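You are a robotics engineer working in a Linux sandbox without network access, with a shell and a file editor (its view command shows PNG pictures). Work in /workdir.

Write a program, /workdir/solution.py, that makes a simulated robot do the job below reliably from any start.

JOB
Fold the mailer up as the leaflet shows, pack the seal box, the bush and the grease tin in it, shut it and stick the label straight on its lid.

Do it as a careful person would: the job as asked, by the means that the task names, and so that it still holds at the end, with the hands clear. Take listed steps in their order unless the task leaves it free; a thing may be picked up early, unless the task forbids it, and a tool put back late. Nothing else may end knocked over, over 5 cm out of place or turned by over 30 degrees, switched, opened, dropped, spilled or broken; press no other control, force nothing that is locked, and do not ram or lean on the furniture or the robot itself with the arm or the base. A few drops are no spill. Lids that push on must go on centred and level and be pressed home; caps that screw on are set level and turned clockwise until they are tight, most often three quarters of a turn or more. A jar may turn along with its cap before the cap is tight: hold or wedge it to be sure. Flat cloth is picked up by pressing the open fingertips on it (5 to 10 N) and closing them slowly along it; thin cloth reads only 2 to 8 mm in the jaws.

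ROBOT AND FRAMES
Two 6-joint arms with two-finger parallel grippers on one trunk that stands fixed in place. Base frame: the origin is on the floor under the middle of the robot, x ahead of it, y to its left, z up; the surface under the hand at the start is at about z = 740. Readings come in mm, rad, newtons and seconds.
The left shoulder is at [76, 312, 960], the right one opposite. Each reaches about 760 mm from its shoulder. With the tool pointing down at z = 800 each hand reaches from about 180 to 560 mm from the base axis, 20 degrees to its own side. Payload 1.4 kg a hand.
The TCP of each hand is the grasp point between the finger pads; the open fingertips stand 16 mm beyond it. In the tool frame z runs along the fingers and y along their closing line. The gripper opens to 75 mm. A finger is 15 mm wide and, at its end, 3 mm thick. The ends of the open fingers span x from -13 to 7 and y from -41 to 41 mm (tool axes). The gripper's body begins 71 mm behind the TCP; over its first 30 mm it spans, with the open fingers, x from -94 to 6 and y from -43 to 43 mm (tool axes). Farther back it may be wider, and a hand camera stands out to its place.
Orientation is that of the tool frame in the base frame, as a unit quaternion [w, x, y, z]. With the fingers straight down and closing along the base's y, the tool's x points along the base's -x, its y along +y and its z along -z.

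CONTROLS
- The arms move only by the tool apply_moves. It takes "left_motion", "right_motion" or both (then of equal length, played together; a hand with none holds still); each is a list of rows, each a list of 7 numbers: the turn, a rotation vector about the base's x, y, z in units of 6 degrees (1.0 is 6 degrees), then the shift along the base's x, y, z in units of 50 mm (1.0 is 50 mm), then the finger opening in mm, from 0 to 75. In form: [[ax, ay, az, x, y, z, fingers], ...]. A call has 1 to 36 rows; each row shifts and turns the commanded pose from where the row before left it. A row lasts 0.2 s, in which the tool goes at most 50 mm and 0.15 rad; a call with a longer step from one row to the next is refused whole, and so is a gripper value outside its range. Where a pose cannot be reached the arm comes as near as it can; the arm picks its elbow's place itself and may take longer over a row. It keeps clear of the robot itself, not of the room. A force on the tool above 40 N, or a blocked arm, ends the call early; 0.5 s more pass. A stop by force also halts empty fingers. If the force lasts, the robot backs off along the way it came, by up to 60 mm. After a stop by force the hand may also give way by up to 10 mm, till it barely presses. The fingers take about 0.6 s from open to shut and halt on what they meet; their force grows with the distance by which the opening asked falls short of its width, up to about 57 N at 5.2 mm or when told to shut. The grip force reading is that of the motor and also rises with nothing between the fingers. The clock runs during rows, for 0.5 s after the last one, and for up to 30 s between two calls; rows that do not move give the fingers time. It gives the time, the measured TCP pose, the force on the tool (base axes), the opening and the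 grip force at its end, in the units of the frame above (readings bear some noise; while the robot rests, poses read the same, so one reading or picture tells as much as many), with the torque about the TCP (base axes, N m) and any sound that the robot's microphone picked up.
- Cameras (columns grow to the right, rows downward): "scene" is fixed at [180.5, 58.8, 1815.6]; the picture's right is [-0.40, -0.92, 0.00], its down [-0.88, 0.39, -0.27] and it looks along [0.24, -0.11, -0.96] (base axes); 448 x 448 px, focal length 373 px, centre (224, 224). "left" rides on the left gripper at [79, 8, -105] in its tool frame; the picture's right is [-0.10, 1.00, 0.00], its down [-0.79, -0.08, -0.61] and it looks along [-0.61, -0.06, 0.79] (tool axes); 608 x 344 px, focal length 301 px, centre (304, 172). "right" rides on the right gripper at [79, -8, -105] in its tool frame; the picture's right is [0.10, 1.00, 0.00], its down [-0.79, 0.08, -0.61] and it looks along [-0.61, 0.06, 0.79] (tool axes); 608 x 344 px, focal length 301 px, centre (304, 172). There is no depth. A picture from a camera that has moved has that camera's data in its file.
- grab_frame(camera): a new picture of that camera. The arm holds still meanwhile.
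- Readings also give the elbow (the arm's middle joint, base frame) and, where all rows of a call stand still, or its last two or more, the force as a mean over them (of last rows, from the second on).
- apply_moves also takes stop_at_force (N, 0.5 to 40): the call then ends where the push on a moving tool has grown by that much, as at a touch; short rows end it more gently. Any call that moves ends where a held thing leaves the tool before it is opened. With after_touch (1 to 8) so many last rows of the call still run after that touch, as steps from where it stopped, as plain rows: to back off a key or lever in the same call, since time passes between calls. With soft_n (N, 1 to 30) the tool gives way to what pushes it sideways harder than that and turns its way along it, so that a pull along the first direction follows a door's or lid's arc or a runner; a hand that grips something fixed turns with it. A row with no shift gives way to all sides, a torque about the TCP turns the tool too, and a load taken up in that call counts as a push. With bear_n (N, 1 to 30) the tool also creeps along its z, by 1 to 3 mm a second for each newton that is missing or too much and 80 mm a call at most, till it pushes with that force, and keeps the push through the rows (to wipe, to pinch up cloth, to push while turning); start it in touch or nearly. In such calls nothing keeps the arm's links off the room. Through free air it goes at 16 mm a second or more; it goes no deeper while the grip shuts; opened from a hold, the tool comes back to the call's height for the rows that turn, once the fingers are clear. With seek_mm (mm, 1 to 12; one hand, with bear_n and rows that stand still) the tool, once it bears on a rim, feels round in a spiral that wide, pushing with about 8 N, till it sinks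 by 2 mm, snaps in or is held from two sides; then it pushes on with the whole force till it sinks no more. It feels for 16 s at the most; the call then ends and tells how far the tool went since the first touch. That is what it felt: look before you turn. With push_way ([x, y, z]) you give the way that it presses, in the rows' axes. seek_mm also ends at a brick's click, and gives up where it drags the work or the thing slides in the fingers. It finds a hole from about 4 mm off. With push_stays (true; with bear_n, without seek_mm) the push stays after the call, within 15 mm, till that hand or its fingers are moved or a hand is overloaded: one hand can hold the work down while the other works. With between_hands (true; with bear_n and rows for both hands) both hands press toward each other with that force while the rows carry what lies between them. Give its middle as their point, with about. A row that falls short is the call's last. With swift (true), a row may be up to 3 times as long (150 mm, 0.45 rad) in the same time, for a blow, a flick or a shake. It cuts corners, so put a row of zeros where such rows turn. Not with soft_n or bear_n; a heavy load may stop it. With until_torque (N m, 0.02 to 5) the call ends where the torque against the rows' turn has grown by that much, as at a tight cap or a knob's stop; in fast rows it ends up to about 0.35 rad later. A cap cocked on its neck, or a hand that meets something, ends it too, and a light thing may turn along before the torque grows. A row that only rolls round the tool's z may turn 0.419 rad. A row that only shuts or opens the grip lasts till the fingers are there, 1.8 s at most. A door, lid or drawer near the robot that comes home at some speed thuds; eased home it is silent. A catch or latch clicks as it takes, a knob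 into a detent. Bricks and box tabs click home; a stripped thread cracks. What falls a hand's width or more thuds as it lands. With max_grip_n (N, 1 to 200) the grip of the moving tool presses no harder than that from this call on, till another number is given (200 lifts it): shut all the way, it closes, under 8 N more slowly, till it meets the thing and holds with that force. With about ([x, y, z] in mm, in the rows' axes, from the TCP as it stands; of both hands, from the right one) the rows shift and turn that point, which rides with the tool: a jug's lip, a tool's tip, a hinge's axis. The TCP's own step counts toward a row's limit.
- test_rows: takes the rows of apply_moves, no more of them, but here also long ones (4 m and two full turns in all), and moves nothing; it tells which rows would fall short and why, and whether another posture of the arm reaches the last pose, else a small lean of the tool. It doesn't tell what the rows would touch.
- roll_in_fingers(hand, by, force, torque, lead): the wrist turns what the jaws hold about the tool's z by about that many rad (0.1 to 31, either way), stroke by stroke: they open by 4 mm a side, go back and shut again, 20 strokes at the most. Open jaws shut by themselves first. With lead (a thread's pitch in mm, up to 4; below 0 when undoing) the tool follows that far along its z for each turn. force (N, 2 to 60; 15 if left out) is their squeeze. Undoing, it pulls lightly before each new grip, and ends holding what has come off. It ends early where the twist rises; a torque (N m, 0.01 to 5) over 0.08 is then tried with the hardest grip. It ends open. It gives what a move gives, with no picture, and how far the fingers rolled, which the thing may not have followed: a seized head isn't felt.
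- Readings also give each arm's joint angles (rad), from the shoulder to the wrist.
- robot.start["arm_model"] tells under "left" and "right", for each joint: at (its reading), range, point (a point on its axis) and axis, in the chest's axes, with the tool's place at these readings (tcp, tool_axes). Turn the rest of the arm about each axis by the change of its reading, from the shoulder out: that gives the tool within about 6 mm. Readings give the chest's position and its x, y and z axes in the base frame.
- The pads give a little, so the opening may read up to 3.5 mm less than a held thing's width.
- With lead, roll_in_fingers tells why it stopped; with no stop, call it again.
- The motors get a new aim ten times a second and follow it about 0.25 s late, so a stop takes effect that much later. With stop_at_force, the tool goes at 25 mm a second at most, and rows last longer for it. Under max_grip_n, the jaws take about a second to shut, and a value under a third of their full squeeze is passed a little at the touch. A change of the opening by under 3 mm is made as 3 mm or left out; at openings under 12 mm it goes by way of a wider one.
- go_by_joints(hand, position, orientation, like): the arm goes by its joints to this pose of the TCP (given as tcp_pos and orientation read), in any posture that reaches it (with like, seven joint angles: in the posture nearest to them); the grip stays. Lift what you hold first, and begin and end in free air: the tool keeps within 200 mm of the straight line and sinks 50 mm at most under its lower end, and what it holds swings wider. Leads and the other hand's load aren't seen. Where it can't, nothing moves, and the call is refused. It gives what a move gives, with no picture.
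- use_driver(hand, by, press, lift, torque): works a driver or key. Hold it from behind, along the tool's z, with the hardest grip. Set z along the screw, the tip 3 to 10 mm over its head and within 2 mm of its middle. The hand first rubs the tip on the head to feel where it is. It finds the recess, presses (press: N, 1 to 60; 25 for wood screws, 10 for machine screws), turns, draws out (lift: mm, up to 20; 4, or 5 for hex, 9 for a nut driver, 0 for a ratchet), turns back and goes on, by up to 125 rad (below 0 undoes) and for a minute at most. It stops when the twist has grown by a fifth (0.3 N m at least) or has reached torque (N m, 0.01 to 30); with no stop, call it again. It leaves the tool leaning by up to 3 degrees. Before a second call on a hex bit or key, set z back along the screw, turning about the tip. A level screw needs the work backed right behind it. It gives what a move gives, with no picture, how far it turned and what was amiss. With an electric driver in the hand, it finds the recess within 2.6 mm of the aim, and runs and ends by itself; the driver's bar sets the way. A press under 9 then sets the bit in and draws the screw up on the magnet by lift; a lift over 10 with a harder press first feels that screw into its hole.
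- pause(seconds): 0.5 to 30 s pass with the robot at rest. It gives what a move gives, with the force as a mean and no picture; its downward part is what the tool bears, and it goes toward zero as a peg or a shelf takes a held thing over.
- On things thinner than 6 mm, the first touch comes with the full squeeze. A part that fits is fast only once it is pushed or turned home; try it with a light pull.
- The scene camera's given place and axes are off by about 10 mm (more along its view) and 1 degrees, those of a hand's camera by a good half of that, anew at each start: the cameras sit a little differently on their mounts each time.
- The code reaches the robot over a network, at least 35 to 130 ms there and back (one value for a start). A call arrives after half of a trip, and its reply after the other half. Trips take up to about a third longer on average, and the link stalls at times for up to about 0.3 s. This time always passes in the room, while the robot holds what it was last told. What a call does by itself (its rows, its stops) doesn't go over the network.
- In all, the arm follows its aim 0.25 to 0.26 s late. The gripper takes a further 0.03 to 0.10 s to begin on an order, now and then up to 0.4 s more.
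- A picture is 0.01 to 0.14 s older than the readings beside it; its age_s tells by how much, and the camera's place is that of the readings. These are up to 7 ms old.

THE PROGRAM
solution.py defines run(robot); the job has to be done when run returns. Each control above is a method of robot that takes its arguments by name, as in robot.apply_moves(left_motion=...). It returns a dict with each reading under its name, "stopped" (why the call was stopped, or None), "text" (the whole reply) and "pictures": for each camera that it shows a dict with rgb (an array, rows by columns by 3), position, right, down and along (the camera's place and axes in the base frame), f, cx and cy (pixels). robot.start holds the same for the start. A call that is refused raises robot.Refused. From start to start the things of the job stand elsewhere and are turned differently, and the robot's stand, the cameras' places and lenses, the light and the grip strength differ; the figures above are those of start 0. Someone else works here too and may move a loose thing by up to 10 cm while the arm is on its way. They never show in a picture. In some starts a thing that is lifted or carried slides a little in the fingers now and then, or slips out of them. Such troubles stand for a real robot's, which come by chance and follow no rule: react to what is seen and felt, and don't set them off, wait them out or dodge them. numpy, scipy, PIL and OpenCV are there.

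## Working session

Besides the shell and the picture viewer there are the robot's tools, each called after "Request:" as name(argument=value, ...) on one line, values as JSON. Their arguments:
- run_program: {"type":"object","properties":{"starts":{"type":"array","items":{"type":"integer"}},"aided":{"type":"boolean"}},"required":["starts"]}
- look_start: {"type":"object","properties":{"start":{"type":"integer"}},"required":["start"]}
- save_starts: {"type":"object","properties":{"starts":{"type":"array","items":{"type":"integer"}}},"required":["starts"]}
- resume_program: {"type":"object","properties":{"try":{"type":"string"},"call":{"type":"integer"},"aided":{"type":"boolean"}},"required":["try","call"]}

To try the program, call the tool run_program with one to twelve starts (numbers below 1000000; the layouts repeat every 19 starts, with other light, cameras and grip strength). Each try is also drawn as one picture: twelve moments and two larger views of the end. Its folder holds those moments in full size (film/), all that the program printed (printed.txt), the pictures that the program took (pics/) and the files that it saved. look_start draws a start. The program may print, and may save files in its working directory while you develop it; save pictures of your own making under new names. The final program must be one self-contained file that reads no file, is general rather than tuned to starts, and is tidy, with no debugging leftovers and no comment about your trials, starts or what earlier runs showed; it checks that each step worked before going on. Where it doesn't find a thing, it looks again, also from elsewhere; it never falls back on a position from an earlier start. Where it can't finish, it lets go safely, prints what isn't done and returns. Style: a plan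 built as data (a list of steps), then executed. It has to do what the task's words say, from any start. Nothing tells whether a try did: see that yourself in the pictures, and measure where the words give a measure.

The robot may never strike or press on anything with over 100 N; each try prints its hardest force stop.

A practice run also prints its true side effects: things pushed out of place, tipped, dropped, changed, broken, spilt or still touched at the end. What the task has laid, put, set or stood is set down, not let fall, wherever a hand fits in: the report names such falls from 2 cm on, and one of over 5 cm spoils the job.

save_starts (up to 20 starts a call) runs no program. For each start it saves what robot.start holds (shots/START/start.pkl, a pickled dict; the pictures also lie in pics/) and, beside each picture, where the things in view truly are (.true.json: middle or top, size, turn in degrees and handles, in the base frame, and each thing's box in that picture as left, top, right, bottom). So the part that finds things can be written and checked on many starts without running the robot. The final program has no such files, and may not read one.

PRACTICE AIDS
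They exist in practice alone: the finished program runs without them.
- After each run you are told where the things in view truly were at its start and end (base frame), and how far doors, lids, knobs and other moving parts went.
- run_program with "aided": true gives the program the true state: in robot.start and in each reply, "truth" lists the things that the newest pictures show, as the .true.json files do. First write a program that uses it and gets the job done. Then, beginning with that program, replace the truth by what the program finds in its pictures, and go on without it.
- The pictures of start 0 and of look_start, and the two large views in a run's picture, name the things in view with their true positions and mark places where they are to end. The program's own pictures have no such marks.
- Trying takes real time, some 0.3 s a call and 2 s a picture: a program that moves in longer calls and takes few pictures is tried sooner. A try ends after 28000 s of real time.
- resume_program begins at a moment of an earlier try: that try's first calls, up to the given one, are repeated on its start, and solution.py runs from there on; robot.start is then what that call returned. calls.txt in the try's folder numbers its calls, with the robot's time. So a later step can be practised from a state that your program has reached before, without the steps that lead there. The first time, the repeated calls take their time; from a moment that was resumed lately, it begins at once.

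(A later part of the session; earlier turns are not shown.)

```bash
cd /workdir; wc -l dev/src/*.py; cat dev/mk.sh; cat dev/ed.py; cat dev/src/1_arm.py
```

```text
   311 dev/src/1_arm.py
   414 dev/src/2_see.py
   168 dev/src/2_things.py
   281 dev/src/3_cell.py
   317 dev/src/4_fold.py
   128 dev/src/5_lid.py
   185 dev/src/6_pack.py
   153 dev/src/7_label.py
   202 dev/src/8_place.py
   129 dev/src/9_plan.py
  2288 total
#!/bin/bash
cd /workdir; cat dev/src/*.py ${1:+dev/harness.py} "$@" > solution.py; python3 -m py_compile solution.py
def sub(f,a,b):
    p=f if '/' in f else '/workdir/dev/src/'+f; s=open(p).read(); assert s.count(a)==1,(f,a,s.count(a)); open(p,'w').write(s.replace(a,b))
def between(f,a,b,new):
    p=f if '/' in f else '/workdir/dev/src/'+f; s=open(p).read(); i=s.index(a); j=s.index(b,i+1) if b else len(s); open(p,'w').write(s[:i]+new+s[j:])
"""Fold a roll-end mailer, pack three parts in it, shut it and label it.

Lengths are in mm, forces in N and angles in degrees, but for the arms' joints (rad).
The mailer's own frame has its origin under the middle of its floor, u to the right,
v toward the lid and z up. Moves are written for its right side and mirrored for the left.
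"""
import re
from collections import Counter, namedtuple
from contextlib import contextmanager, suppress
from copy import copy, deepcopy
from functools import cached_property, lru_cache, partial
from itertools import product

import cv2
import numpy as np
from scipy.ndimage import distance_transform_edt, map_coordinates
from scipy.optimize import least_squares
from scipy.spatial import ConvexHull
from scipy.spatial.transform import Rotation

TABLE = 740.0
RIGHT, LEFT = 1, -1
NAME = {RIGHT: "right", LEFT: "left"}


class Trouble(Exception):
    """A step did not go as it should."""


# ---------------------------------------------------------------- geometry

def vec(*values):
    return np.array(values, float)


UP = vec(0, 0, 1)


def sind(angle):
    return np.sin(np.radians(angle))


def cosd(angle):
    return np.cos(np.radians(angle))


def rx(angle):
    c, s = cosd(angle), sind(angle)
    return np.array([[1, 0, 0], [0, c, -s], [0, s, c]])


def ry(angle):
    c, s = cosd(angle), sind(angle)
    return np.array([[c, 0, s], [0, 1, 0], [-s, 0, c]])


def rz(angle):
    c, s = cosd(angle), sind(angle)
    return np.array([[c, -s, 0], [s, c, 0], [0, 0, 1]])


def rotation(vector):
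    return Rotation.from_rotvec(vector, degrees=True).as_matrix()


def turn_of(matrix):
    return Rotation.from_matrix(matrix).as_rotvec(degrees=True)


def norm(vectors):
    return np.linalg.norm(vectors, axis=-1)


def unit(vectors):
    return vectors / (norm(vectors)[..., None] + 1e-9)


def wrap(angle, period=360):
    return (angle + period / 2) % period - period / 2


def attitude(head, lean=0, tilt=0):
    """Tool axes, fingers down, with the camera's side facing the heading `head`.

    `lean` moves the wrist toward that heading, `tilt` to the right of it, where the tool's +y is.
    """
    return rz(head) @ ry(lean) @ rx(tilt) @ np.diag([1.0, -1, -1])


# ---------------------------------------------------------------- arms

# A waypoint: the point between the fingertips, the tool's axes, the opening,
# the wrench that the tool is to exert there, and the mm per row on the way to it.
Way = namedtuple("Way", "tip axes grip load pace", defaults=(np.zeros(6), 40))

TIP = vec(0, 0, 16)
FLANGE = vec(166.3, 0, -44)
TOOL_ON_FLANGE = np.array([[0, 0, 1.0], [0, 1, 0], [-1, 0, 0]])
JOINT_RANGE = np.array([[-2.58, 2.58], [-1.535, 2.059], [-1.30, 1.483],
                        [-1.535, 1.535], [-1.535, 1.535], [-2.059, 2.059]])
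JOINT_STIFFNESS = vec(80, 60, 60, 12, 12, 10)
JOINT_LAG = np.radians([0.1, 0.3, 0.17, 0.3, 0.3, 0.2])
LINK_WEIGHTS = vec(1.5, 1, 0.45, 0.4, 0.7) * 9.81e-3
# Errors of an arm: joint offsets, sag per N m, and the camera's shift and turn on its mount.
ERROR_MEAN = np.r_[np.zeros(6), 0, 0.05, 0.17, 0.8, 0.5, 0, np.zeros(6)]
ERROR_SPREAD = np.r_[1.5, 1.5, 2, 3, 2, 2, 0.01, 0.08, 0.12, 0.3, 0.3, 0.01, 6, 5, 6, 0.6, 0.6, 0.6]
# Cross-sections of a finger from its end to its root: z, least x, thickness.
FINGER = [(16, -7, 3), (-12, -31, 9), (-57, -93, 21)]


def block(xs, ys, zs):
    return np.array(list(product(xs, ys, zs)), float)


TRUNK = block((0, 150), (-450, 450), (840, 893))
TRUNK_FRONT = block((110, 130, 150), np.arange(-450, 451, 10), np.linspace(840, 893, 5))
TRUNK_MARGIN = 4


def hand_parts(grip):
    """Corners of the hand's convex parts in tool axes, from the point between the fingertips."""
    sections = [block((x, 7), (grip / 2, grip / 2 + thick), (z,)) for z, x, thick in FINGER]
    finger = [np.r_[a, b] for a, b in zip(sections, sections[1:])]
    parts = finger + [part * (1, -1, 1) for part in finger]
    half = max(43, grip / 2 + 22)
    parts += [block((-94, 7), (-half, half), (-57, -100)), block((-77, -11), (-33, 33), (-100, -200)),
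              block((66, 96), (-20, 20), (-100, -130))]
    return [part - TIP for part in parts]


def filled(corners, steps):
    """Points on the lines between any two corners."""
    first, second = corners[np.array(np.triu_indices(len(corners), 1))]
    return np.concatenate([corners] + [first + (second - first) * k / steps for k in range(1, steps)])


@lru_cache
def hand_cloud(grip):
    return np.unique(np.concatenate([filled(part, 4) for part in hand_parts(grip)]), axis=0)


def hand_points(way):
    return hand_cloud(round(way.grip)) @ way.axes.T + way.tip


@lru_cache
def hand_planes(grip):
    return [np.unique(ConvexHull(part).equations.round(4), axis=0) for part in hand_parts(grip)]


def hand_gap(way, points):
    """How far the hand stays from these points, up to 50 mm."""
    local = (points - way.tip) @ way.axes
    local = local[norm(local - (0, 0, -100)) < 200]
    return min((local @ planes[:, :3].T + planes[:, 3]).max(1).min(initial=50) for planes in hand_planes(round(way.grip)))


def joint_margin(joints):
    """How far the joints are from their limits; a stretched elbow counts as nearer, as it gains little reach."""
    margins = np.minimum(joints - JOINT_RANGE[:, 0], JOINT_RANGE[:, 1] - joints)
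    return np.minimum(margins.min(-1), 0.7 * (joints[..., 2] - JOINT_RANGE[2, 0]) ** 2)


class Arm:
    """One arm: its kinematics, its calibrated errors and what it was last told."""

    def __init__(self, side, start):
        self.side, self.name = side, NAME[side]
        self.shoulder = vec(60, -300 * side, 960)
        self.errors, self.most_force = ERROR_MEAN.copy(), 30
        self.read(start)
        self.restart()
        picture = start["pictures"][self.name]
        tcp, axes = self.sent
        self.camera_place = axes.T @ (picture["position"] - tcp)
        self.camera_axes = rotation(turn_of(axes.T @ np.c_[picture["right"], picture["down"], picture["along"]]))

    def chain(self, joints):
        """The TCP, the tool's axes, and a point and the direction of each joint's axis."""
        offsets = [(0, 0, 0), (20, 0, 0), (0, 0, 264), (245, 0, 60), (74, 0, 0), (0, 0, 0)]
        point, axes, points, directions = self.shoulder, np.eye(3), [], []
        for offset, axis, angle in zip(offsets, (2, 1, 1, 1, 2, 0), np.degrees(joints)):
            point = point + axes @ offset
            points.append(point)
            directions.append(axes[:, axis])
            axes = axes @ (rx, ry, rz)[axis](angle)
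        return point + axes @ FLANGE, axes @ TOOL_ON_FLANGE, np.array(points), np.array(directions)

    def inverse(self, tcp, axes):
        """The joints for a pose of the TCP, or for an array of poses."""
        flange = axes @ TOOL_ON_FLANGE.T
        x, y, z = np.moveaxis(tcp - flange @ FLANGE - self.shoulder, -1, 0)
        swing, flange = np.arctan2(y, x), np.moveaxis(flange, (-2, -1), (0, 1))
        ahead = np.cos(swing) * flange[0] + np.sin(swing) * flange[1]
        aside = np.cos(swing) * flange[1] - np.sin(swing) * flange[0]
        pitch = np.arctan2(-flange[2, 0], ahead[0])
        out, up = np.hypot(x, y) - 20 - 74 * np.cos(pitch), z + 74 * np.sin(pitch)
        forearm = np.hypot(245, 60)
        bend = np.arccos(np.clip((out ** 2 + up ** 2 - 264 ** 2 - forearm ** 2) / (2 * 264 * forearm), -1, 1))
        shoulder = np.arctan2(out, up) - np.arctan2(forearm * np.sin(bend), 264 + forearm * np.cos(bend))
        elbow = bend - np.arctan2(245, 60)
        return np.stack([swing, shoulder, elbow, pitch - shoulder - elbow,
                         np.arcsin(np.clip(aside[0], -1, 1)), np.arctan2(-aside[2], aside[1])], -1)

    def gravity(self, joints):
        _, axes, points, directions = self.chain(joints)
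        centres = np.r_[(points[1:4] + points[2:5]) / 2, points[4] + np.outer((20, 75), axes[:, 2])]
        arms = np.array([LINK_WEIGHTS[j - 1:] @ (centres[j - 1:] - points[j]) for j in range(1, 6)])
        return np.r_[0, arms[:, 0] * directions[1:, 1] - arms[:, 1] * directions[1:, 0]]

    def deflection(self, torques, errors):
        return np.radians(errors[:6] + errors[6:12] * torques)

    def joints_for(self, tip, axes):
        """The joint readings at which the fingertips truly have this pose."""
        true = joints = self.inverse(tip - axes @ TIP, axes)
        for _ in range(2):
            joints = true - self.deflection(self.gravity(joints), self.errors)
        return joints

    def pose(self, joints=None):
        """Where the fingertips truly are at these joint readings (default: the present ones)."""
        joints = self.joints if joints is None else joints
        tcp, axes = self.chain(joints + self.deflection(self.gravity(joints), self.errors))[:2]
        return tcp + axes @ TIP, axes

    def room(self, way):
        """How freely this pose is reached: the lesser of the gap to the trunk and 100 times the joints' margin."""
        joints = self.joints_for(way.tip, way.axes)
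        return min(100 * joint_margin(joints), 100 * joint_margin(joints + self.wind_up(joints, way.load)),
                   hand_gap(way, TRUNK_FRONT), hand_gap(self.told(way), TRUNK_FRONT) - TRUNK_MARGIN)

    def told(self, way):
        """The pose that the robot is told for this waypoint, and which it keeps clear of its trunk as if wide open."""
        joints = self.joints_for(way.tip, way.axes)
        tcp, axes = self.chain(joints + self.wind_up(joints, way.load))[:2]
        return Way(tcp + axes @ TIP, axes, 75)

    def camera(self, joints, torques, errors):
        tcp, axes = self.chain(joints + self.deflection(torques, errors))[:2]
        place, camera_axes = self.mount(errors)
        return tcp + axes @ place, axes @ camera_axes

    def mount(self, errors):
        return self.camera_place + errors[12:15], self.camera_axes @ rotation(errors[15:18])

    def read(self, reply):
        q, s = reply[self.name + "_joint angles"], self.side
        rough = vec(s * q[0], q[1], q[3] - np.pi / 2, q[4], s * (np.pi / 2 - q[5]), s * q[6])
        self.joints = self.inverse(vec(*reply[self.name + "_tcp_pos"]), self.chain(rough)[1])
        self.width = reply[self.name + "_gripper_width"]
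        self.force = vec(*reply[self.name + "_ft_force"])

    def restart(self):
        """Takes the measured pose as the commanded one, as the robot does after a stop."""
        self.aim, self.lag, self.load = self.joints, np.zeros(6), np.zeros(6)
        self.sent = self.chain(self.joints)[:2]
        self.goal = Way(*self.pose(), self.goal.grip if hasattr(self, "goal") else min(self.width, 75))

    def trim(self):
        """In free air: makes the next row correct most of what the arm fell short by."""
        miss = self.aim - self.joints
        share = 1.0 if np.abs(miss).max() > 0.02 else 0.6
        self.sent = self.chain(self.aim + self.lag - share * miss)[:2]

    def sample(self, ways, by_joints=False):
        """The path through these waypoints as (joints, opening, wrench), one for each row."""
        samples, last, joints = [], self.goal, self.aim
        for way in ways:
            turn = turn_of(way.axes @ last.axes.T)
            end = self.joints_for(way.tip, way.axes)
            if by_joints:
                between = [self.chain(joints + (end - joints) * k)[:2] for k in np.linspace(0, 1, 9)]
                length = 8 * max(norm(b[0] - a[0]) for a, b in zip(between, between[1:]))
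                angle = 8 * max(norm(turn_of(b[1] @ a[1].T)) for a, b in zip(between, between[1:]))
            else:
                length, angle = norm(way.tip - last.tip), norm(turn)
            count = int(np.ceil(max(1, length / way.pace, angle / min(6.5, way.pace / 3),
                                    norm((way.load - last.load)[:3]) / 3)))
            for k in np.arange(1, count + 1) / count:
                step = joints + (end - joints) * k if by_joints else self.joints_for(
                    last.tip + (way.tip - last.tip) * k, rotation(turn * k) @ last.axes)
                samples.append((step, last.grip + (way.grip - last.grip) * k,
                                last.load + (way.load - last.load) * k))
            last, joints = way, end
        return samples

    def levers(self, joints):
        """The joints' torques for each unit of a wrench at the fingertips."""
        tcp, axes, points, directions = self.chain(joints)
        return np.c_[np.cross(directions, (tcp + axes @ TIP - points) / 1000), directions]

    def wind_up(self, joints, load):
        """How far the soft joints must be told to go on for the tool to exert this wrench."""
        return self.levers(joints) @ load / JOINT_STIFFNESS

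    def lacking_force(self):
        """The further force that would bring the fingertips to their goal."""
        levers = self.levers(self.joints)[:, :3]
        return np.linalg.solve(1000 * levers.T / JOINT_STIFFNESS @ levers + np.eye(3), self.goal.tip - self.pose()[0])

    def row(self, joints, grip, load):
        self.lag = np.clip(self.lag + 2 * (joints - self.aim), -JOINT_LAG, JOINT_LAG)
        self.aim, self.load = joints, load * min(1, self.most_force / (norm(load[:3]) + 1e-9))
        tcp, axes = self.chain(joints + self.lag + self.wind_up(joints, self.load))[:2]
        turn, shift = turn_of(axes @ self.sent[1].T), tcp - self.sent[0]
        share = min(1, 8.5 / (norm(turn) + 1e-9), 49.5 / (norm(shift) + 1e-9))
        self.sent = self.sent[0] + shift * share, rotation(turn * share) @ self.sent[1]
        return [float(x) for x in (*(turn * share / 6), *(shift * share / 50), np.clip(grip, 0, 75))]
```

```bash
cd /workdir; cat dev/src/3_cell.py dev/src/4_fold.py
```

```text
# ---------------------------------------------------------------- the robot and what it knows

class Side:
    """Turns poses given for the mailer's right side into waypoints for its right or left side."""

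    def __init__(self, mailer, sign):
        self.origin, self.sign = mailer.origin, sign
        self.turn = mailer.axes * (sign, 1, 1)
        self.folds = {name.replace(NAME[sign] + " ", ""): angle for name, angle in mailer.folds.items()}

    def spot(self, panel, u, v, folds=()):
        """Where a point of the blank is with these creases changed, and the way that its inner face looks."""
        folds = {**self.folds, **dict(folds)}
        axes, shifts = Mailer((0, 0, 0), {name: folds.get(name.replace("right ", ""), 0) for name in PANELS}).frames()
        number = list(PANELS).index(panel if panel in PANELS else "right " + panel)
        return axes[number] @ vec(u, v, 0) + shifts[number] - UP * TABLE, axes[number][:, 2]

    def way(self, point, axes, grip, finger=0, force=(0, 0, 0), pace=40):
        """Puts the end of a pad (finger +1 or -1, by the tool's y) or the middle (0) at `point`, pushing there."""
        offset = self.turn @ axes[:, 1] * finger * grip / 2
        force = self.turn @ vec(*force)
        return Way(self.origin + self.turn @ vec(*point) - offset, self.turn @ axes * (1, self.sign, 1),
                   grip, np.r_[force, np.cross(offset / 1000, force)], pace)

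    def pushing(self, way, *force):
        return way._replace(load=np.r_[self.turn @ vec(*force), 0, 0, 0], pace=6)

    def shifted(self, way, *shift, pace=30):
        return way._replace(tip=way.tip + self.turn @ vec(*shift), load=np.zeros(6), pace=pace)


def raised(way, height, pace=40):
    return way._replace(tip=way.tip + UP * height, load=np.zeros(6), pace=pace)


def parked(side):
    return Way(vec(290, -380 * side, 930), attitude(180), 0)


class Cell:
    """The robot, its arms, and the latest knowledge of the mailer and the table."""

    def __init__(self, robot):
        self.robot = robot
        self.arms = {side: Arm(side, robot.start) for side in NAME}
        self.mailer = Mailer((340, 0, -90))
        self.table = self.label = self.held_part = self.held_label = None
        self.parts, self.needs, self.keep_clear = {}, {}, np.zeros((0, 3))
        self.clicked = False

    def side(self, sign):
        return Side(self.mailer, sign)

    def move(self, paths, by_joints=False, free=False, still=0, grip_force=None):
        """Takes the hands along their waypoints together; `free` says that they end touching nothing."""
        samples = {side: self.arms[side].sample(ways, by_joints) for side, ways in paths.items()}
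        count = max(map(len, samples.values())) + still
        for side, path in samples.items():
            if min(joint_margin(joints) for joints, _, _ in path) < 0:
                raise Trouble(f"the {NAME[side]} hand cannot reach there")
            path += path[-1:] * (count - len(path))
        options = {"max_grip_n": grip_force} if grip_force else {}
        done = 0
        while done < count:
            done += self.play({side: path[done:done + 36] for side, path in samples.items()}, options)
        for side, ways in paths.items():
            self.arms[side].goal = ways[-1]
            if free:
                self.arms[side].trim()

    def play(self, paths, options):
        """Plays samples and tells how many were done.

        Card that slips from between the fingers only delays them, and a hand that presses too hard presses anew with less.
        """
        fault = self.send({NAME[side] + "_motion": [self.arms[side].row(*row) for row in path]
                           for side, path in paths.items()}, options)
        if not fault:
            return 36
        stop = re.search(r"row (\d+) \((\w+) hand\).*(left the tool|passed its limit)", fault)
        done, overloaded = int(stop[1]) if stop else 0, {}
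        for side, arm in self.arms.items():
            if stop and stop[2] == arm.name and "limit" in stop[3]:
                overloaded[side] = paths[side][:done][-1] if side in paths else (arm.aim, arm.goal.grip, arm.load)
            if side in paths or arm.name in fault:
                arm.restart()
        for side, (joints, grip, load) in overloaded.items():
            self.arms[side].most_force = 0.75 * min(self.arms[side].most_force, norm(load[:3]))
            if self.arms[side].most_force < 7:
                raise Trouble(fault)
            self.play({side: [(joints, grip, load * share) for share in np.linspace(0, 1, 8)]}, options)
        if not stop:
            raise Trouble(fault)
        return done

    def send(self, motions, options):
        """Gives the robot these rows. Returns what went wrong, if anything did."""
        try:
            reply = self.robot.apply_moves(**motions, **options)
            fault = reply["stopped"] or ("out of reach" in reply["text"] and "an arm fell short")
        except self.robot.Refused as refusal:
            reply, fault = self.robot.pause(seconds=0.5), str(refusal)
        self.clicked |= "click" in reply["text"]
        for arm in self.arms.values():
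            arm.read(reply)
        return fault

    def hands(self):
        return [part @ axes.T + tip for arm in self.arms.values()
                for tip, axes in [arm.pose()] for part in hand_parts(arm.width)]

    def view(self, side):
        arm = self.arms[side]
        picture = self.robot.grab_frame(camera=arm.name)["pictures"][arm.name]
        place, axes = arm.camera(arm.joints, arm.gravity(arm.joints), arm.errors)
        view = View(picture, place, axes, [part for part in self.hands() if norm(part.mean(0) - place) > 40] + [TRUNK])
        view.side, view.joints, view.torques = side, arm.joints, arm.gravity(arm.joints)
        return view

    def scene_view(self):
        picture = self.robot.grab_frame(camera="scene")["pictures"]["scene"]
        axes = np.c_[picture["right"], picture["down"], picture["along"]]
        return View(picture, vec(*picture["position"]), axes, self.hands() + [TRUNK])

    def home(self):
        """Takes the hands to where their cameras overlook the mailer from its front corners."""
        frame = Mailer(self.mailer.place.clip((340, -120, -105), (460, 120, -75)))
        self.move({side: [Side(frame, side).way((150, -85, 215), attitude(-35, 20), 75 * (not self.holds(side)))]
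                   for side in NAME}, True, True)
        for arm in self.arms.values():
            arm.most_force = 30

    def abreast(self, side):
        """The pose from which a hand's camera overlooks the mailer from its side."""
        ways = [self.side(side).way((165, v, 180), attitude(head, 28), 75 * (not self.holds(side)))
                for v in (0, -25, 30, -50, 60, -85, 90) for head in (-10, 15, -30)]
        return max(ways, key=lambda way: min(self.arms[side].room(way), 15))

    def holds(self, side):
        return bool(self.held_label and side == RIGHT or self.held_part and side == self.held_part[0])

    def look(self, creases=(), shift=0):
        """Finds the mailer anew. It may have been shifted by this much and its creases turned to these angles, or not."""
        self.home()
        views = [self.view(side) for side in NAME]
        self.move({side: [self.abreast(side)] for side in NAME}, True, True)
        views += [self.view(side) for side in NAME]
        old = self.mailer.folds
        ranges = {name: (min(old[name], angle) - 15, max(old[name] + 6, angle + 15)) for name, angle in dict(creases).items()}
        guesses = [self.mailer.changed(shift, creases), self.mailer]
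        guesses += [guess.changed(folds={"floor": guess.folds["back wall"]})
                    for guess in guesses if 3 < guess.folds["back wall"] < 25]
        mailer, share = track(guesses, views, ranges)
        if share < 0.75:
            wide = views + [self.scene_view()]
            mailer, share = track(guesses + [search_place(guess, wide, (120, 120, 30)) for guess in guesses], views, ranges)
        if share < 0.4:
            raise Trouble("the mailer is not to be made out")
        self.mailer = mailer.changed(folds={"floor": 0})

    def look_closely(self, side, creases=()):
        """A view from where this hand is, and the mailer as it shows there."""
        view = self.view(side)
        return view, refine(self.mailer, [view], creases, (24, 12, 6, 3))

    def aim(self, side, creases=()):
        """Looks from close by. Returns the mailer's side, shifted by what this hand is off by here."""
        view, seen = self.look_closely(side, creases)
        tip = self.arms[side].pose()[0]
        true_tip = view.place + view.axes @ view.read[1].T @ (tip - view.read[0])
        self.mailer = Mailer(self.mailer.place, seen.folds)
        frame = Side(seen, side)
        frame.origin = frame.origin + tip - true_tip
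        return frame

    def grips(self, side, name):
        """Whether this part is in the fingers."""
        if abs(self.arms[side].width - PARTS[name].width) > 10:
            self.held_part = None
        return bool(self.held_part)

    def park(self, *sides):
        self.move({side: [parked(side)] for side in sides}, True, True)


# ---------------------------------------------------------------- calibration

def calibration_poses(arm, mailer, count, variant):
    """Poses, as unlike each other as can be, from which the hand's camera sees the blank."""
    random, poses = np.random.default_rng(variant), []
    for _ in range(4000):
        axes = attitude(random.uniform(30, 330), random.uniform(-30, 25), random.uniform(-35, 35))
        sight = axes @ vec(-0.4, 0, 0.92)
        target = mailer.origin + mailer.axes @ vec(random.uniform(-50, 50), random.uniform(0, 80), 0)
        way = Way(target - sight * random.uniform(240, 380) + axes @ (TIP - arm.camera_place), axes, 75)
        points = hand_points(way)
        if (sight[2] < -0.75 and points[:, 2].min() > TABLE + 105 and 215 < points[:, 0].min()
                and points[:, 0].max() < 560 and joint_margin(arm.joints_for(way.tip, axes)) > 0.15):
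            poses.append(way)
        if len(poses) == 120:
            break
    postures = np.array([arm.joints_for(way.tip, way.axes) for way in poses]) * (1, 1, 1, 1.5, 1.5, 0.7)
    picks = [np.argmin(norm(postures - postures.mean(0)))]
    while len(picks) < count:
        picks.append(np.argmax(norm(postures[:, None] - postures[picks]).min(1)))
    return [poses[k] for k in picks[:1] + sorted(picks[1:], key=lambda k: postures[k, 5])]


def fit_errors(cell, sights, fingers):
    """Fits both arms' errors and the blank's place to the camera poses and fingertips seen so far."""
    arms, start = list(cell.arms.values()), cell.mailer

    def misfit(x):
        mailer, parts = start.changed(x[36:]), [x[36:] / (50, 50, 20)]
        for arm, errors in zip(arms, x[:36].reshape(2, 18)):
            parts.append((errors - ERROR_MEAN) / ERROR_SPREAD)
            for view, place, axes, weight in (sight for sight in sights if sight[0].side == arm.side):
                camera = arm.camera(view.joints, view.torques, errors)
                parts.append(weight @ np.r_[mailer.axes.T @ (camera[0] - mailer.origin) - place,
                                            turn_of(mailer.axes.T @ camera[1] @ axes.T) * 3.5])
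            if arm.side in fingers:
                points, found, across = fingers[arm.side]
                parts.append(((sights[0][0].project(points, *arm.mount(errors)) - found) * across).sum(1))
        return np.concatenate(parts)

    x = least_squares(misfit, np.r_[arms[0].errors, arms[1].errors, 0, 0, 0], loss="soft_l1", f_scale=2,
                      x_scale=np.r_[ERROR_SPREAD, ERROR_SPREAD, 3, 3, 1], max_nfev=8).x
    cell.mailer = start.changed(x[36:])
    for arm, errors in zip(arms, x[:36].reshape(2, 18)):
        arm.errors = errors
        arm.goal = Way(*arm.pose(arm.aim), arm.goal.grip)
    return np.sqrt(np.mean(misfit(x) ** 2))


def calibrate(cell, variant):
    """Learns each arm's errors from pictures of the flat blank and of the fingertips. Returns the pictures."""
    cell.park(RIGHT, LEFT)
    views = [cell.scene_view()] + survey(cell, (0, 20, -20)[variant])
    cell.mailer = search_place(Mailer((340, 0, -90)), views, (180, 260, 54))
    sights, fingers = [], {}
    for side, arm in cell.arms.items():
        own = []
        for way in calibration_poses(arm, cell.mailer, 8, variant):
            cell.move({side: [way]}, True, True, still=1)
            view = cell.view(side)
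            own.append(view)
            weight = locate_camera(cell.mailer, view)
            if weight is not None:
                back = cell.mailer.axes.T
                sights.append((view, back @ (view.place - cell.mailer.origin), back @ view.axes,
                               weight @ np.kron(np.eye(2), back.T)))
                fit_errors(cell, sights, fingers)
        if sum(view.side == side for view, *_ in sights) < 5:
            raise Trouble(f"the {arm.name} camera does not see the blank's outline")
        fingers[side] = locate_fingers(arm, own)
        misfit = fit_errors(cell, sights, fingers)
        cell.park(side)
        views += own
    if misfit > 2.5:
        raise Trouble("the pictures of the blank do not agree")
    for view in views[1:]:
        arm = cell.arms[view.side]
        view.place, view.axes = arm.camera(view.joints, view.torques, arm.errors)
    return views[1:]


def lookouts(side, turn=0):
    return [Way(vec(x, -y * side, z), attitude(180 + turn * side, lean), 0)
            for x, y, z, lean in ((250, 480, 920, -12), (250, 300, 900, -18), (330, 150, 930, 0), (400, 380, 940, 0))]


def survey(cell, turn):
    """Pictures of the table to either side, near and far."""
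    views = []
    for right, left in zip(lookouts(RIGHT, turn), lookouts(LEFT, turn)):
        cell.move({RIGHT: [right], LEFT: [left]}, True, True, still=1)
        views += [cell.view(side) for side in NAME]
    cell.park(RIGHT, LEFT)
    return views


# ---------------------------------------------------------------- moves on the card

def landing(way, height=45):
    """Waypoints that come down on `way` from above and then exert its force."""
    return [raised(way, height), raised(way, 10), raised(way, 0, 6), way._replace(pace=6)]


def hold(cell, side, u, v, head=0, lean=30, grip=60, force=15):
    """Holds the card down on the table with two fingertips."""
    point = (u, v, CARD + 7 * abs(sind(lean)))
    cell.move({side: landing(cell.side(side).way(point, attitude(head, lean), grip, force=-UP * force), 60)})


def let_go(cell, *sides, height=60):
    cell.move({side: [raised(cell.arms[side].goal, 0), raised(cell.arms[side].goal, height)] for side in sides})


def pinch_up(cell, side, edge, head, lean, finger, tilt):
    """One finger pins the card behind a crease, the other lifts its edge. Tells whether the edge stayed on the pad."""
    arm, frame, axes = cell.arms[side], cell.side(side), attitude(head, lean, 2.5 * finger)
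    out = axes[:, 1] * finger
    middle = vec(*edge, 2 + 7 * abs(sind(lean))) + out * (3.5 - 37.5)
    cell.move({side: [raised(frame.way(middle, axes, 75), 60), raised(frame.way(middle, axes, 75), 14, 20)]}, still=1)
    frame = cell.aim(side)
    press = frame.way(middle, axes, 75, force=-25 * UP)
    press = press._replace(load=np.r_[press.load[:3], np.cross(frame.turn @ -out * 0.018, press.load[:3])])
    cell.move({side: landing(press)[1:]}, still=1, grip_force=15)
    cell.move({side: [press._replace(grip=0)]})
    pin = middle + UP - out * 35
    for angle in np.linspace(0, tilt, 5):
        way = frame.way(pin, attitude(head, lean, -angle * finger), arm.width, -finger, -25 * UP, 9 if angle else 0.8)
        cell.move({side: [way._replace(grip=0)]})
        if arm.width < 64 - angle / 4:
            break
    clear = frame.way(pin + 14 * UP, attitude(head, lean, -0.8 * angle * finger), 75, -finger, pace=15)
    cell.move({side: [way._replace(grip=75)] * 3 + [way._replace(grip=75, load=np.zeros(6)), clear, raised(clear, 60)]},
              grip_force=200)
    return angle == tilt


def bend_up(cell, side, edge, head, lean, finger, tilt=35):
    """Bends up an edge that lies flat, with the hand turned a little differently each time that it slips."""
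    for turn, slant in ((0, 0), (3 * finger, 2), (-3 * finger, 0)):
        if pinch_up(cell, side, edge, head + turn, lean + slant, finger, tilt):
            break


def radial(angle):
    """The way out along the back wall at this angle, and the way in which it folds further."""
    return vec(0, cosd(angle), sind(angle)), vec(0, -sind(angle), cosd(angle))


def lift_back_wall(cell, side, peak=108):
    """Raises the back wall and lid by a finger's pad, slid under a wing like a spatula."""
    frame, start = cell.side(side), cell.mailer.folds["back wall"]

    def spatula(angle, depth=28, drop=0, push=0):
        axes = rx(np.interp(angle, (45, 108), (0, 45))) @ attitude(-90, 12, -58)
        out, on = radial(angle)
        point = vec(129, 54, 1.5) + 112 * out - drop * on + depth * axes[:, 2]
        return frame.way(point, axes, 75, -1, on * push, 12)

    hold(cell, -side, 64, -24, lean=35, grip=50, force=18)
    entry = spatula(start, -25, 12)
    cell.move({side: [raised(entry, 50), entry, spatula(start, 25, 8)]})
    cell.move({side: [spatula(angle, min(56, 28 + 1.5 * (angle - start)), push=min(1.5, (angle - start) / 15))
                      for angle in np.linspace(start, peak, 12)]})
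    cell.move({side: [spatula(angle, 56) for angle in np.linspace(peak, 45, 8)] + [spatula(45, -30, 12)]})
    cell.move({side: [frame.shifted(cell.arms[side].goal, 30, -60, 30)]})
    let_go(cell, -side)


def blend(angle, table):
    """The tool's attitude at this angle, from rows of angle, head, lean and tilt."""
    angles, *columns = zip(*table)
    return attitude(*(np.interp(angle, angles, column) for column in columns))


def behind(point, inward, axes, gap=0):
    """Where the shut fingers' end is when it stands `gap` off the card's outer face at `point`."""
    return point - inward * (gap + CARD / 2 + np.abs(inward @ axes[:, :2]) @ (7, 3))


def sweep(cell, side, pusher, start, end, push, most, step=14):
    """Pushes a flap round, raising or easing the push by what the soft arm is behind or ahead."""
    angle, last, stalls = start, start, 0
    while stalls < 3:
        goal = min(end, max(last, angle + step))
        cell.move({side: [pusher(a, push=push) for a in np.linspace(last, goal, 3)[1:]]})
        way = pusher(goal, push=1)
        lag = (way.tip - cell.arms[side].pose()[0]) @ unit(way.load[:3]) + 0.4 * push
        angle = goal - lag / ((way.tip - pusher(goal - 1).tip) @ unit(way.load[:3]))
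        if goal == end and lag < 2:
            break
        stalls += (goal < last + 2) * (1.5 if push == most else 0.5)
        last, push = goal, np.clip(push + 0.17 * lag, 0.3, most)
    return angle


def dwell(cell, side, seconds):
    cell.move({side: [cell.arms[side].goal]}, still=int(5 * seconds))


def ease_back(pusher, reached, rest, gap):
    """Waypoints that follow a flap back to where it rests, and leave it."""
    return [pusher(angle) for angle in np.linspace(reached - 6, min(rest, reached - 6), 6)] + [pusher(min(rest, reached - 6), gap)]


def crease_back_wall(cell, side, peak=142):
    """Pushes the leaning back wall and lid over forward, so that they stand upright when let go."""
    frame, start = cell.side(side), cell.mailer.folds["back wall"]

    def pusher(angle, gap=0, push=0):
        axes = attitude(-90, np.interp(angle, (45, 85), (14, 0)), -50)
        out, on = radial(angle)
        if angle < 90:
            point = vec(129, 61 + 17 * cosd(angle), 1.5) + 135 * out + 84 * axes[:, 2]
        else:
            point = vec(65, 61, 1.5) + 81 * out - 2 * on
        return frame.way(point - gap * on, axes, 0, force=on * push, pace=14)

    hold(cell, -side, 178, 0, grip=75)
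    entry = pusher(start, 14)
    outside = frame.shifted(entry, 95, -10, 10)
    cell.move({side: [frame.shifted(outside, 25, -110, 80), raised(outside, 20), outside, entry]})
    cell.move({side: [pusher(angle, push=(angle - 40) / 40) for angle in np.linspace(start, 110, 9)]})
    reached = sweep(cell, side, pusher, 110, peak, 2.5, 5)
    dwell(cell, side, 14)
    ways = ease_back(pusher, reached, 70, 14)
    cell.move({side: ways + [frame.shifted(ways[-1], 110, 0, 30)]})
    let_go(cell, -side)


def crease_front_wall(cell, side, peak=128, tilt=27):
    """Scoops up the front wall's raised edge with a pad and pushes the wall over, so that it stands when let go."""
    frame, start = cell.side(side), cell.mailer.folds["front wall"]
    bite = np.clip((58.5 * sind(start) - 4) / cosd(tilt), 3, 10)

    def pusher(angle, gap=0, push=0):
        axes = attitude(0, np.interp(angle, (40, 110), (26, 40)), tilt)
        edge, inward = frame.spot("front wall", 40, -112.5, {"front wall": angle})
        edge, out = edge - inward * CARD / 2, vec(0, -cosd(angle), sind(angle))
        slant, depth = max(0, 90 - tilt - angle), np.interp(angle, (15, 35, 63, 100), (bite, bite - 2, bite + 2, 14))
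        point = edge + depth * rx(tilt) @ -UP + gap * axes[:, 1] if slant else edge - depth * out - gap * inward
        return frame.way(point * (1, 1, 0) + UP * max(point[2], 4), axes, 30, 1,
                         push * (inward - out * 0.6 * np.tan(np.radians(slant))), 12)

    hold(cell, -side, 28, 25, -8, 40, 36, 22)
    cell.move({side: [raised(pusher(start, 12), 70), raised(pusher(start, 12), 18, 20)]}, still=1)
    frame = cell.aim(side)
    entry, touch = pusher(start, 12), pusher(start)
    cell.move({side: [entry._replace(pace=6), frame.pushing(entry, 0, 0, -1.5), frame.pushing(touch, 0, 0, -1.5),
                      frame.pushing(touch, 0, 4, -1), frame.pushing(touch, 0, 4, 0), pusher(start, push=3.5)]})
    reached = sweep(cell, side, pusher, start, peak, 3.5, 7)
    dwell(cell, side, 14)
    ways = ease_back(pusher, reached, 72, 10)
    cell.move({side: ways + [raised(ways[-1], 60)]})
    let_go(cell, -side)


EAR_SWEEPS = {"back": (1, [(0, -78, 5, -50), (50, -105, 12, -50), (100, -118, 28, -50), (125, -120, 30, -40), (170, -108, 30, -22)]),
              "front": (-1, [(50, 30, 40, 30), (85, 15, 46, 8), (170, 15, 46, 0)])}


def crease_ear(cell, side, end, peak=170):
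    """Pushes an ear round until it nearly lies against its wall, so that it stays square when let go."""
    frame, (sign, attitudes) = cell.side(side), EAR_SWEEPS[end]
    ear, wall = end + " ear", end + " wall"
    start = frame.folds[ear]

    def pusher(angle, gap=0, push=0):
        axes = blend(angle, attitudes)
        standing = np.interp(angle, (start, start + 25, 100, 170), (frame.folds[wall], 83, 83, 62))
        point, inward = frame.spot(ear, 123, 77 * sign, {ear: angle, wall: standing})
        return frame.way(behind(point, inward, axes, gap), axes, 0, force=inward * push, pace=14)

    hold(cell, -side, 30, 0, 0, 38, 44, 20)
    entry = pusher(start, 12)
    outside = frame.shifted(entry, 32, 0, 5)
    cell.move({side: [frame.shifted(outside, 25, -15 - 15 * sign, 70), outside, entry]})
    reached = sweep(cell, side, pusher, start, peak, 1.2, 4, 22)
    dwell(cell, side, 3)
    ways = ease_back(pusher, reached, 90, 10)
    cell.move({side: ways + [frame.shifted(ways[-1], 25, -10 - 10 * sign, 60)]})
    let_go(cell, -side)


def wall_grasp(frame, wall, grip=0, tilt=0, back=0, push=0):
    """The pose that holds the front wall at this angle, with the mailer tipped back by `tilt`."""
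    hinge, axes = vec(0, 54, 0), rx(90 - wall - tilt) @ attitude(0, 33)
    point = hinge + rx(-tilt) @ (frame.spot("front wall", 40, -88, {"front wall": wall})[0] - hinge)
    return frame.way(point - back * axes[:, 2], axes, grip, force=-UP * push, pace=40 if back else 12)


def take_front_wall(cell, side):
    frame = cell.side(side)
    wall = frame.folds["front wall"]
    cell.move({side: [wall_grasp(frame, wall, 46, back=60), wall_grasp(frame, wall, 46)]})
    cell.move({side: [wall_grasp(frame, wall)]}, still=5, grip_force=15)


def hold_front_wall(cell, side):
    take_front_wall(cell, side)
    cell.move({side: [wall_grasp(cell.side(side), 87, push=14)]})


def free_front_wall(cell, side):
    frame = cell.side(side)
    cell.move({side: [wall_grasp(frame, 87, 46)] * 4 + [wall_grasp(frame, 87, 46, back=70)]}, grip_force=200)


def press_ears(cell, side, force=18):
    """Stands the front and back walls upright: the fingers' sloping edges press on two ears and draw them in."""
    frame, axes = cell.side(side), attitude(180, -46)

    def presser(share, push=0):
        tops = [frame.spot(f"{end} ear", 126, 100.8 * sign, {f"{end} wall": 91 * share + frame.folds[f"{end} wall"] * (1 - share)})[0]
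                for end, sign in (("front", -1), ("back", 1))]
        return np.mean(tops, 0) + vec(-13, 0, 5), tops[1][1] - tops[0][1] - 4, -UP * push

    def way(share, push=0):
        point, grip, force = presser(share, push)
        return frame.way(point, axes, np.clip(grip - max(0, presser(0)[1] - 75), 13, 75), force=force, pace=6)

    cell.move({side: [raised(way(0), 70), raised(way(0), 25, 20)]}, True, True, still=1)
    frame = cell.aim(side)
    cell.move({side: [raised(way(0), 12, 10), way(0), way(0, force)] + [way(share, force) for share in np.linspace(0, 1, 9)]})


ROLL_ATTITUDES = [(20, -90, 10, -55), (90, -90, 20, -42), (135, -90, 28, -25), (180, -90, 28, -8), (240, -90, 28, 0)]


def side_pusher(frame):
    """The angle of a side wall's far end, and the poses in which a finger leads it up and over the ears."""
    outer = frame.folds["outer wall"]
    start = outer + frame.folds["wall top"] + frame.folds["inner wall"]

    def pusher(angle, gap=0, push=0):
        axes = blend(angle, ROLL_ATTITUDES)
        up = np.interp(angle, (start, max(start + 93 - outer, 125)), (outer, 92))
        folds = {"outer wall": up, "wall top": (angle - up) / 2, "inner wall": (angle - up) / 2}
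        point, inward = frame.spot("inner wall", np.interp(angle, (50, 100), (212.4, 195)), -6, folds)
        point = (point - inward * (CARD / 2 + gap) + axes[:, 2] * np.interp(angle, (45, 100), (14, 0))
                 - axes[:, 1] * np.interp(angle, (45, 135, 200), (5, 3, 0)))
        point[2] = max(point[2] + np.interp(angle, (135, 180), (0, 3)), 3)
        return frame.way(point, axes, np.interp(angle, (110, 175, 200, 235, 270), (0, 70, 70, 33, 10)), 1, inward * push, 14)

    return max(start, 8), pusher


def clear_wing(cell, side):
    """Pushes a lid wing back, out of the way of the side wall."""
    frame = cell.side(side)
    edge = frame.spot("lid wing", 129, 178, {"back wall": 90})[0]
    near, far = (frame.way((118, v, 116), attitude(-90, 25, -50), 0, pace=15) for v in (edge[1] - 32, 72))
    cell.move({side: [frame.shifted(near, 30, -10, 25, pace=40), near, far, far, frame.shifted(near, 60, 0, 15)]})


def raise_side(cell, side, peak=125):
    """Half raises a side wall: one hand tips the mailer back so that a finger of the other gets under it."""
    frame, holder = cell.side(side), cell.side(-side)
    start, pusher = side_pusher(frame)
    entry, wall = pusher(start), frame.folds["front wall"]
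    outside = frame.shifted(entry, 32, 0, 0)
    cell.clicked = False
    take_front_wall(cell, -side)
    if cell.mailer.walled:
        cell.move({-side: [wall_grasp(holder, wall, push=8)]})
        clear_wing(cell, side)
    cell.move({side: [raised(outside, 70), raised(outside, 15)]})
    cell.move({-side: [wall_grasp(holder, wall, tilt=tilt) for tilt in (8, 16)]})
    cell.move({side: [frame.pushing(way, 0, 0, -1.5) for way in (outside, entry)]})
    cell.move({-side: [wall_grasp(holder, wall, tilt=8), raised(wall_grasp(holder, wall), -5, 8), wall_grasp(holder, 87, push=14)]})
    reached = sweep(cell, side, pusher, start, peak, 1, 4, 20)
    dwell(cell, side, 3)
    ways = ease_back(pusher, reached, 55, 15)
    cell.move({side: ways + [raised(ways[-1], 50)]})
    free_front_wall(cell, -side)


def astride(frame, height, grip, push=0, pace=8):
    return frame.way((87 - max(0, grip / 2 - 5), -6, height), attitude(-90, 28), grip, force=-UP * push, pace=pace)


def roll_side(cell, side):
    """Rolls a half-raised side wall over the ears, and latches it."""
    frame, first = cell.side(side), -side not in cell.mailer.walled
    start, pusher = side_pusher(frame)
    (press_ears if first else hold_front_wall)(cell, -side)
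    if side in cell.mailer.walled:
        over = frame.shifted(astride(frame, 40, 44), 12, 0, 0, pace=12)
        cell.move({side: [raised(over, 60), over]})
    else:
        if first:
            clear_wing(cell, side)
        cell.move({side: [raised(pusher(start, 14), 40), pusher(start, 14)]})
        sweep(cell, side, pusher, start, 215, 1, 4, 20)
        cell.move({side: [pusher(225, push=2), pusher(238, push=1.5)]})
    latch_side(cell, side, frame)
    let_go(cell, side, height=70)
    (let_go if first else free_front_wall)(cell, -side)


def latch_side(cell, side, frame):
    """Squeezes the inner wall's tabs across the floor, then draws them down into their slots with a light grip."""
    way = partial(astride, frame)
    for height, force in ((10, 28), (30, 9), (18, 45), (30, 11), (18, 57), (30, 13)):
        cell.move({side: [way(height, 28, 5 * (height < 20)), way(height, 28)]}, grip_force=200)
        cell.move({side: [way(height, 0)]}, still=5, grip_force=force)
        if height > 10:
            low = way(max(10, height - 10), 0, 1.8 * min(force, 9), 3)
            cell.move({side: [way(height, 0)] * 2 + [low]}, still=1, grip_force=min(force, 10))
        cell.move({side: [cell.arms[side].goal._replace(grip=22, load=np.zeros(6))]}, still=1, grip_force=200)
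        if cell.clicked:
            break
```

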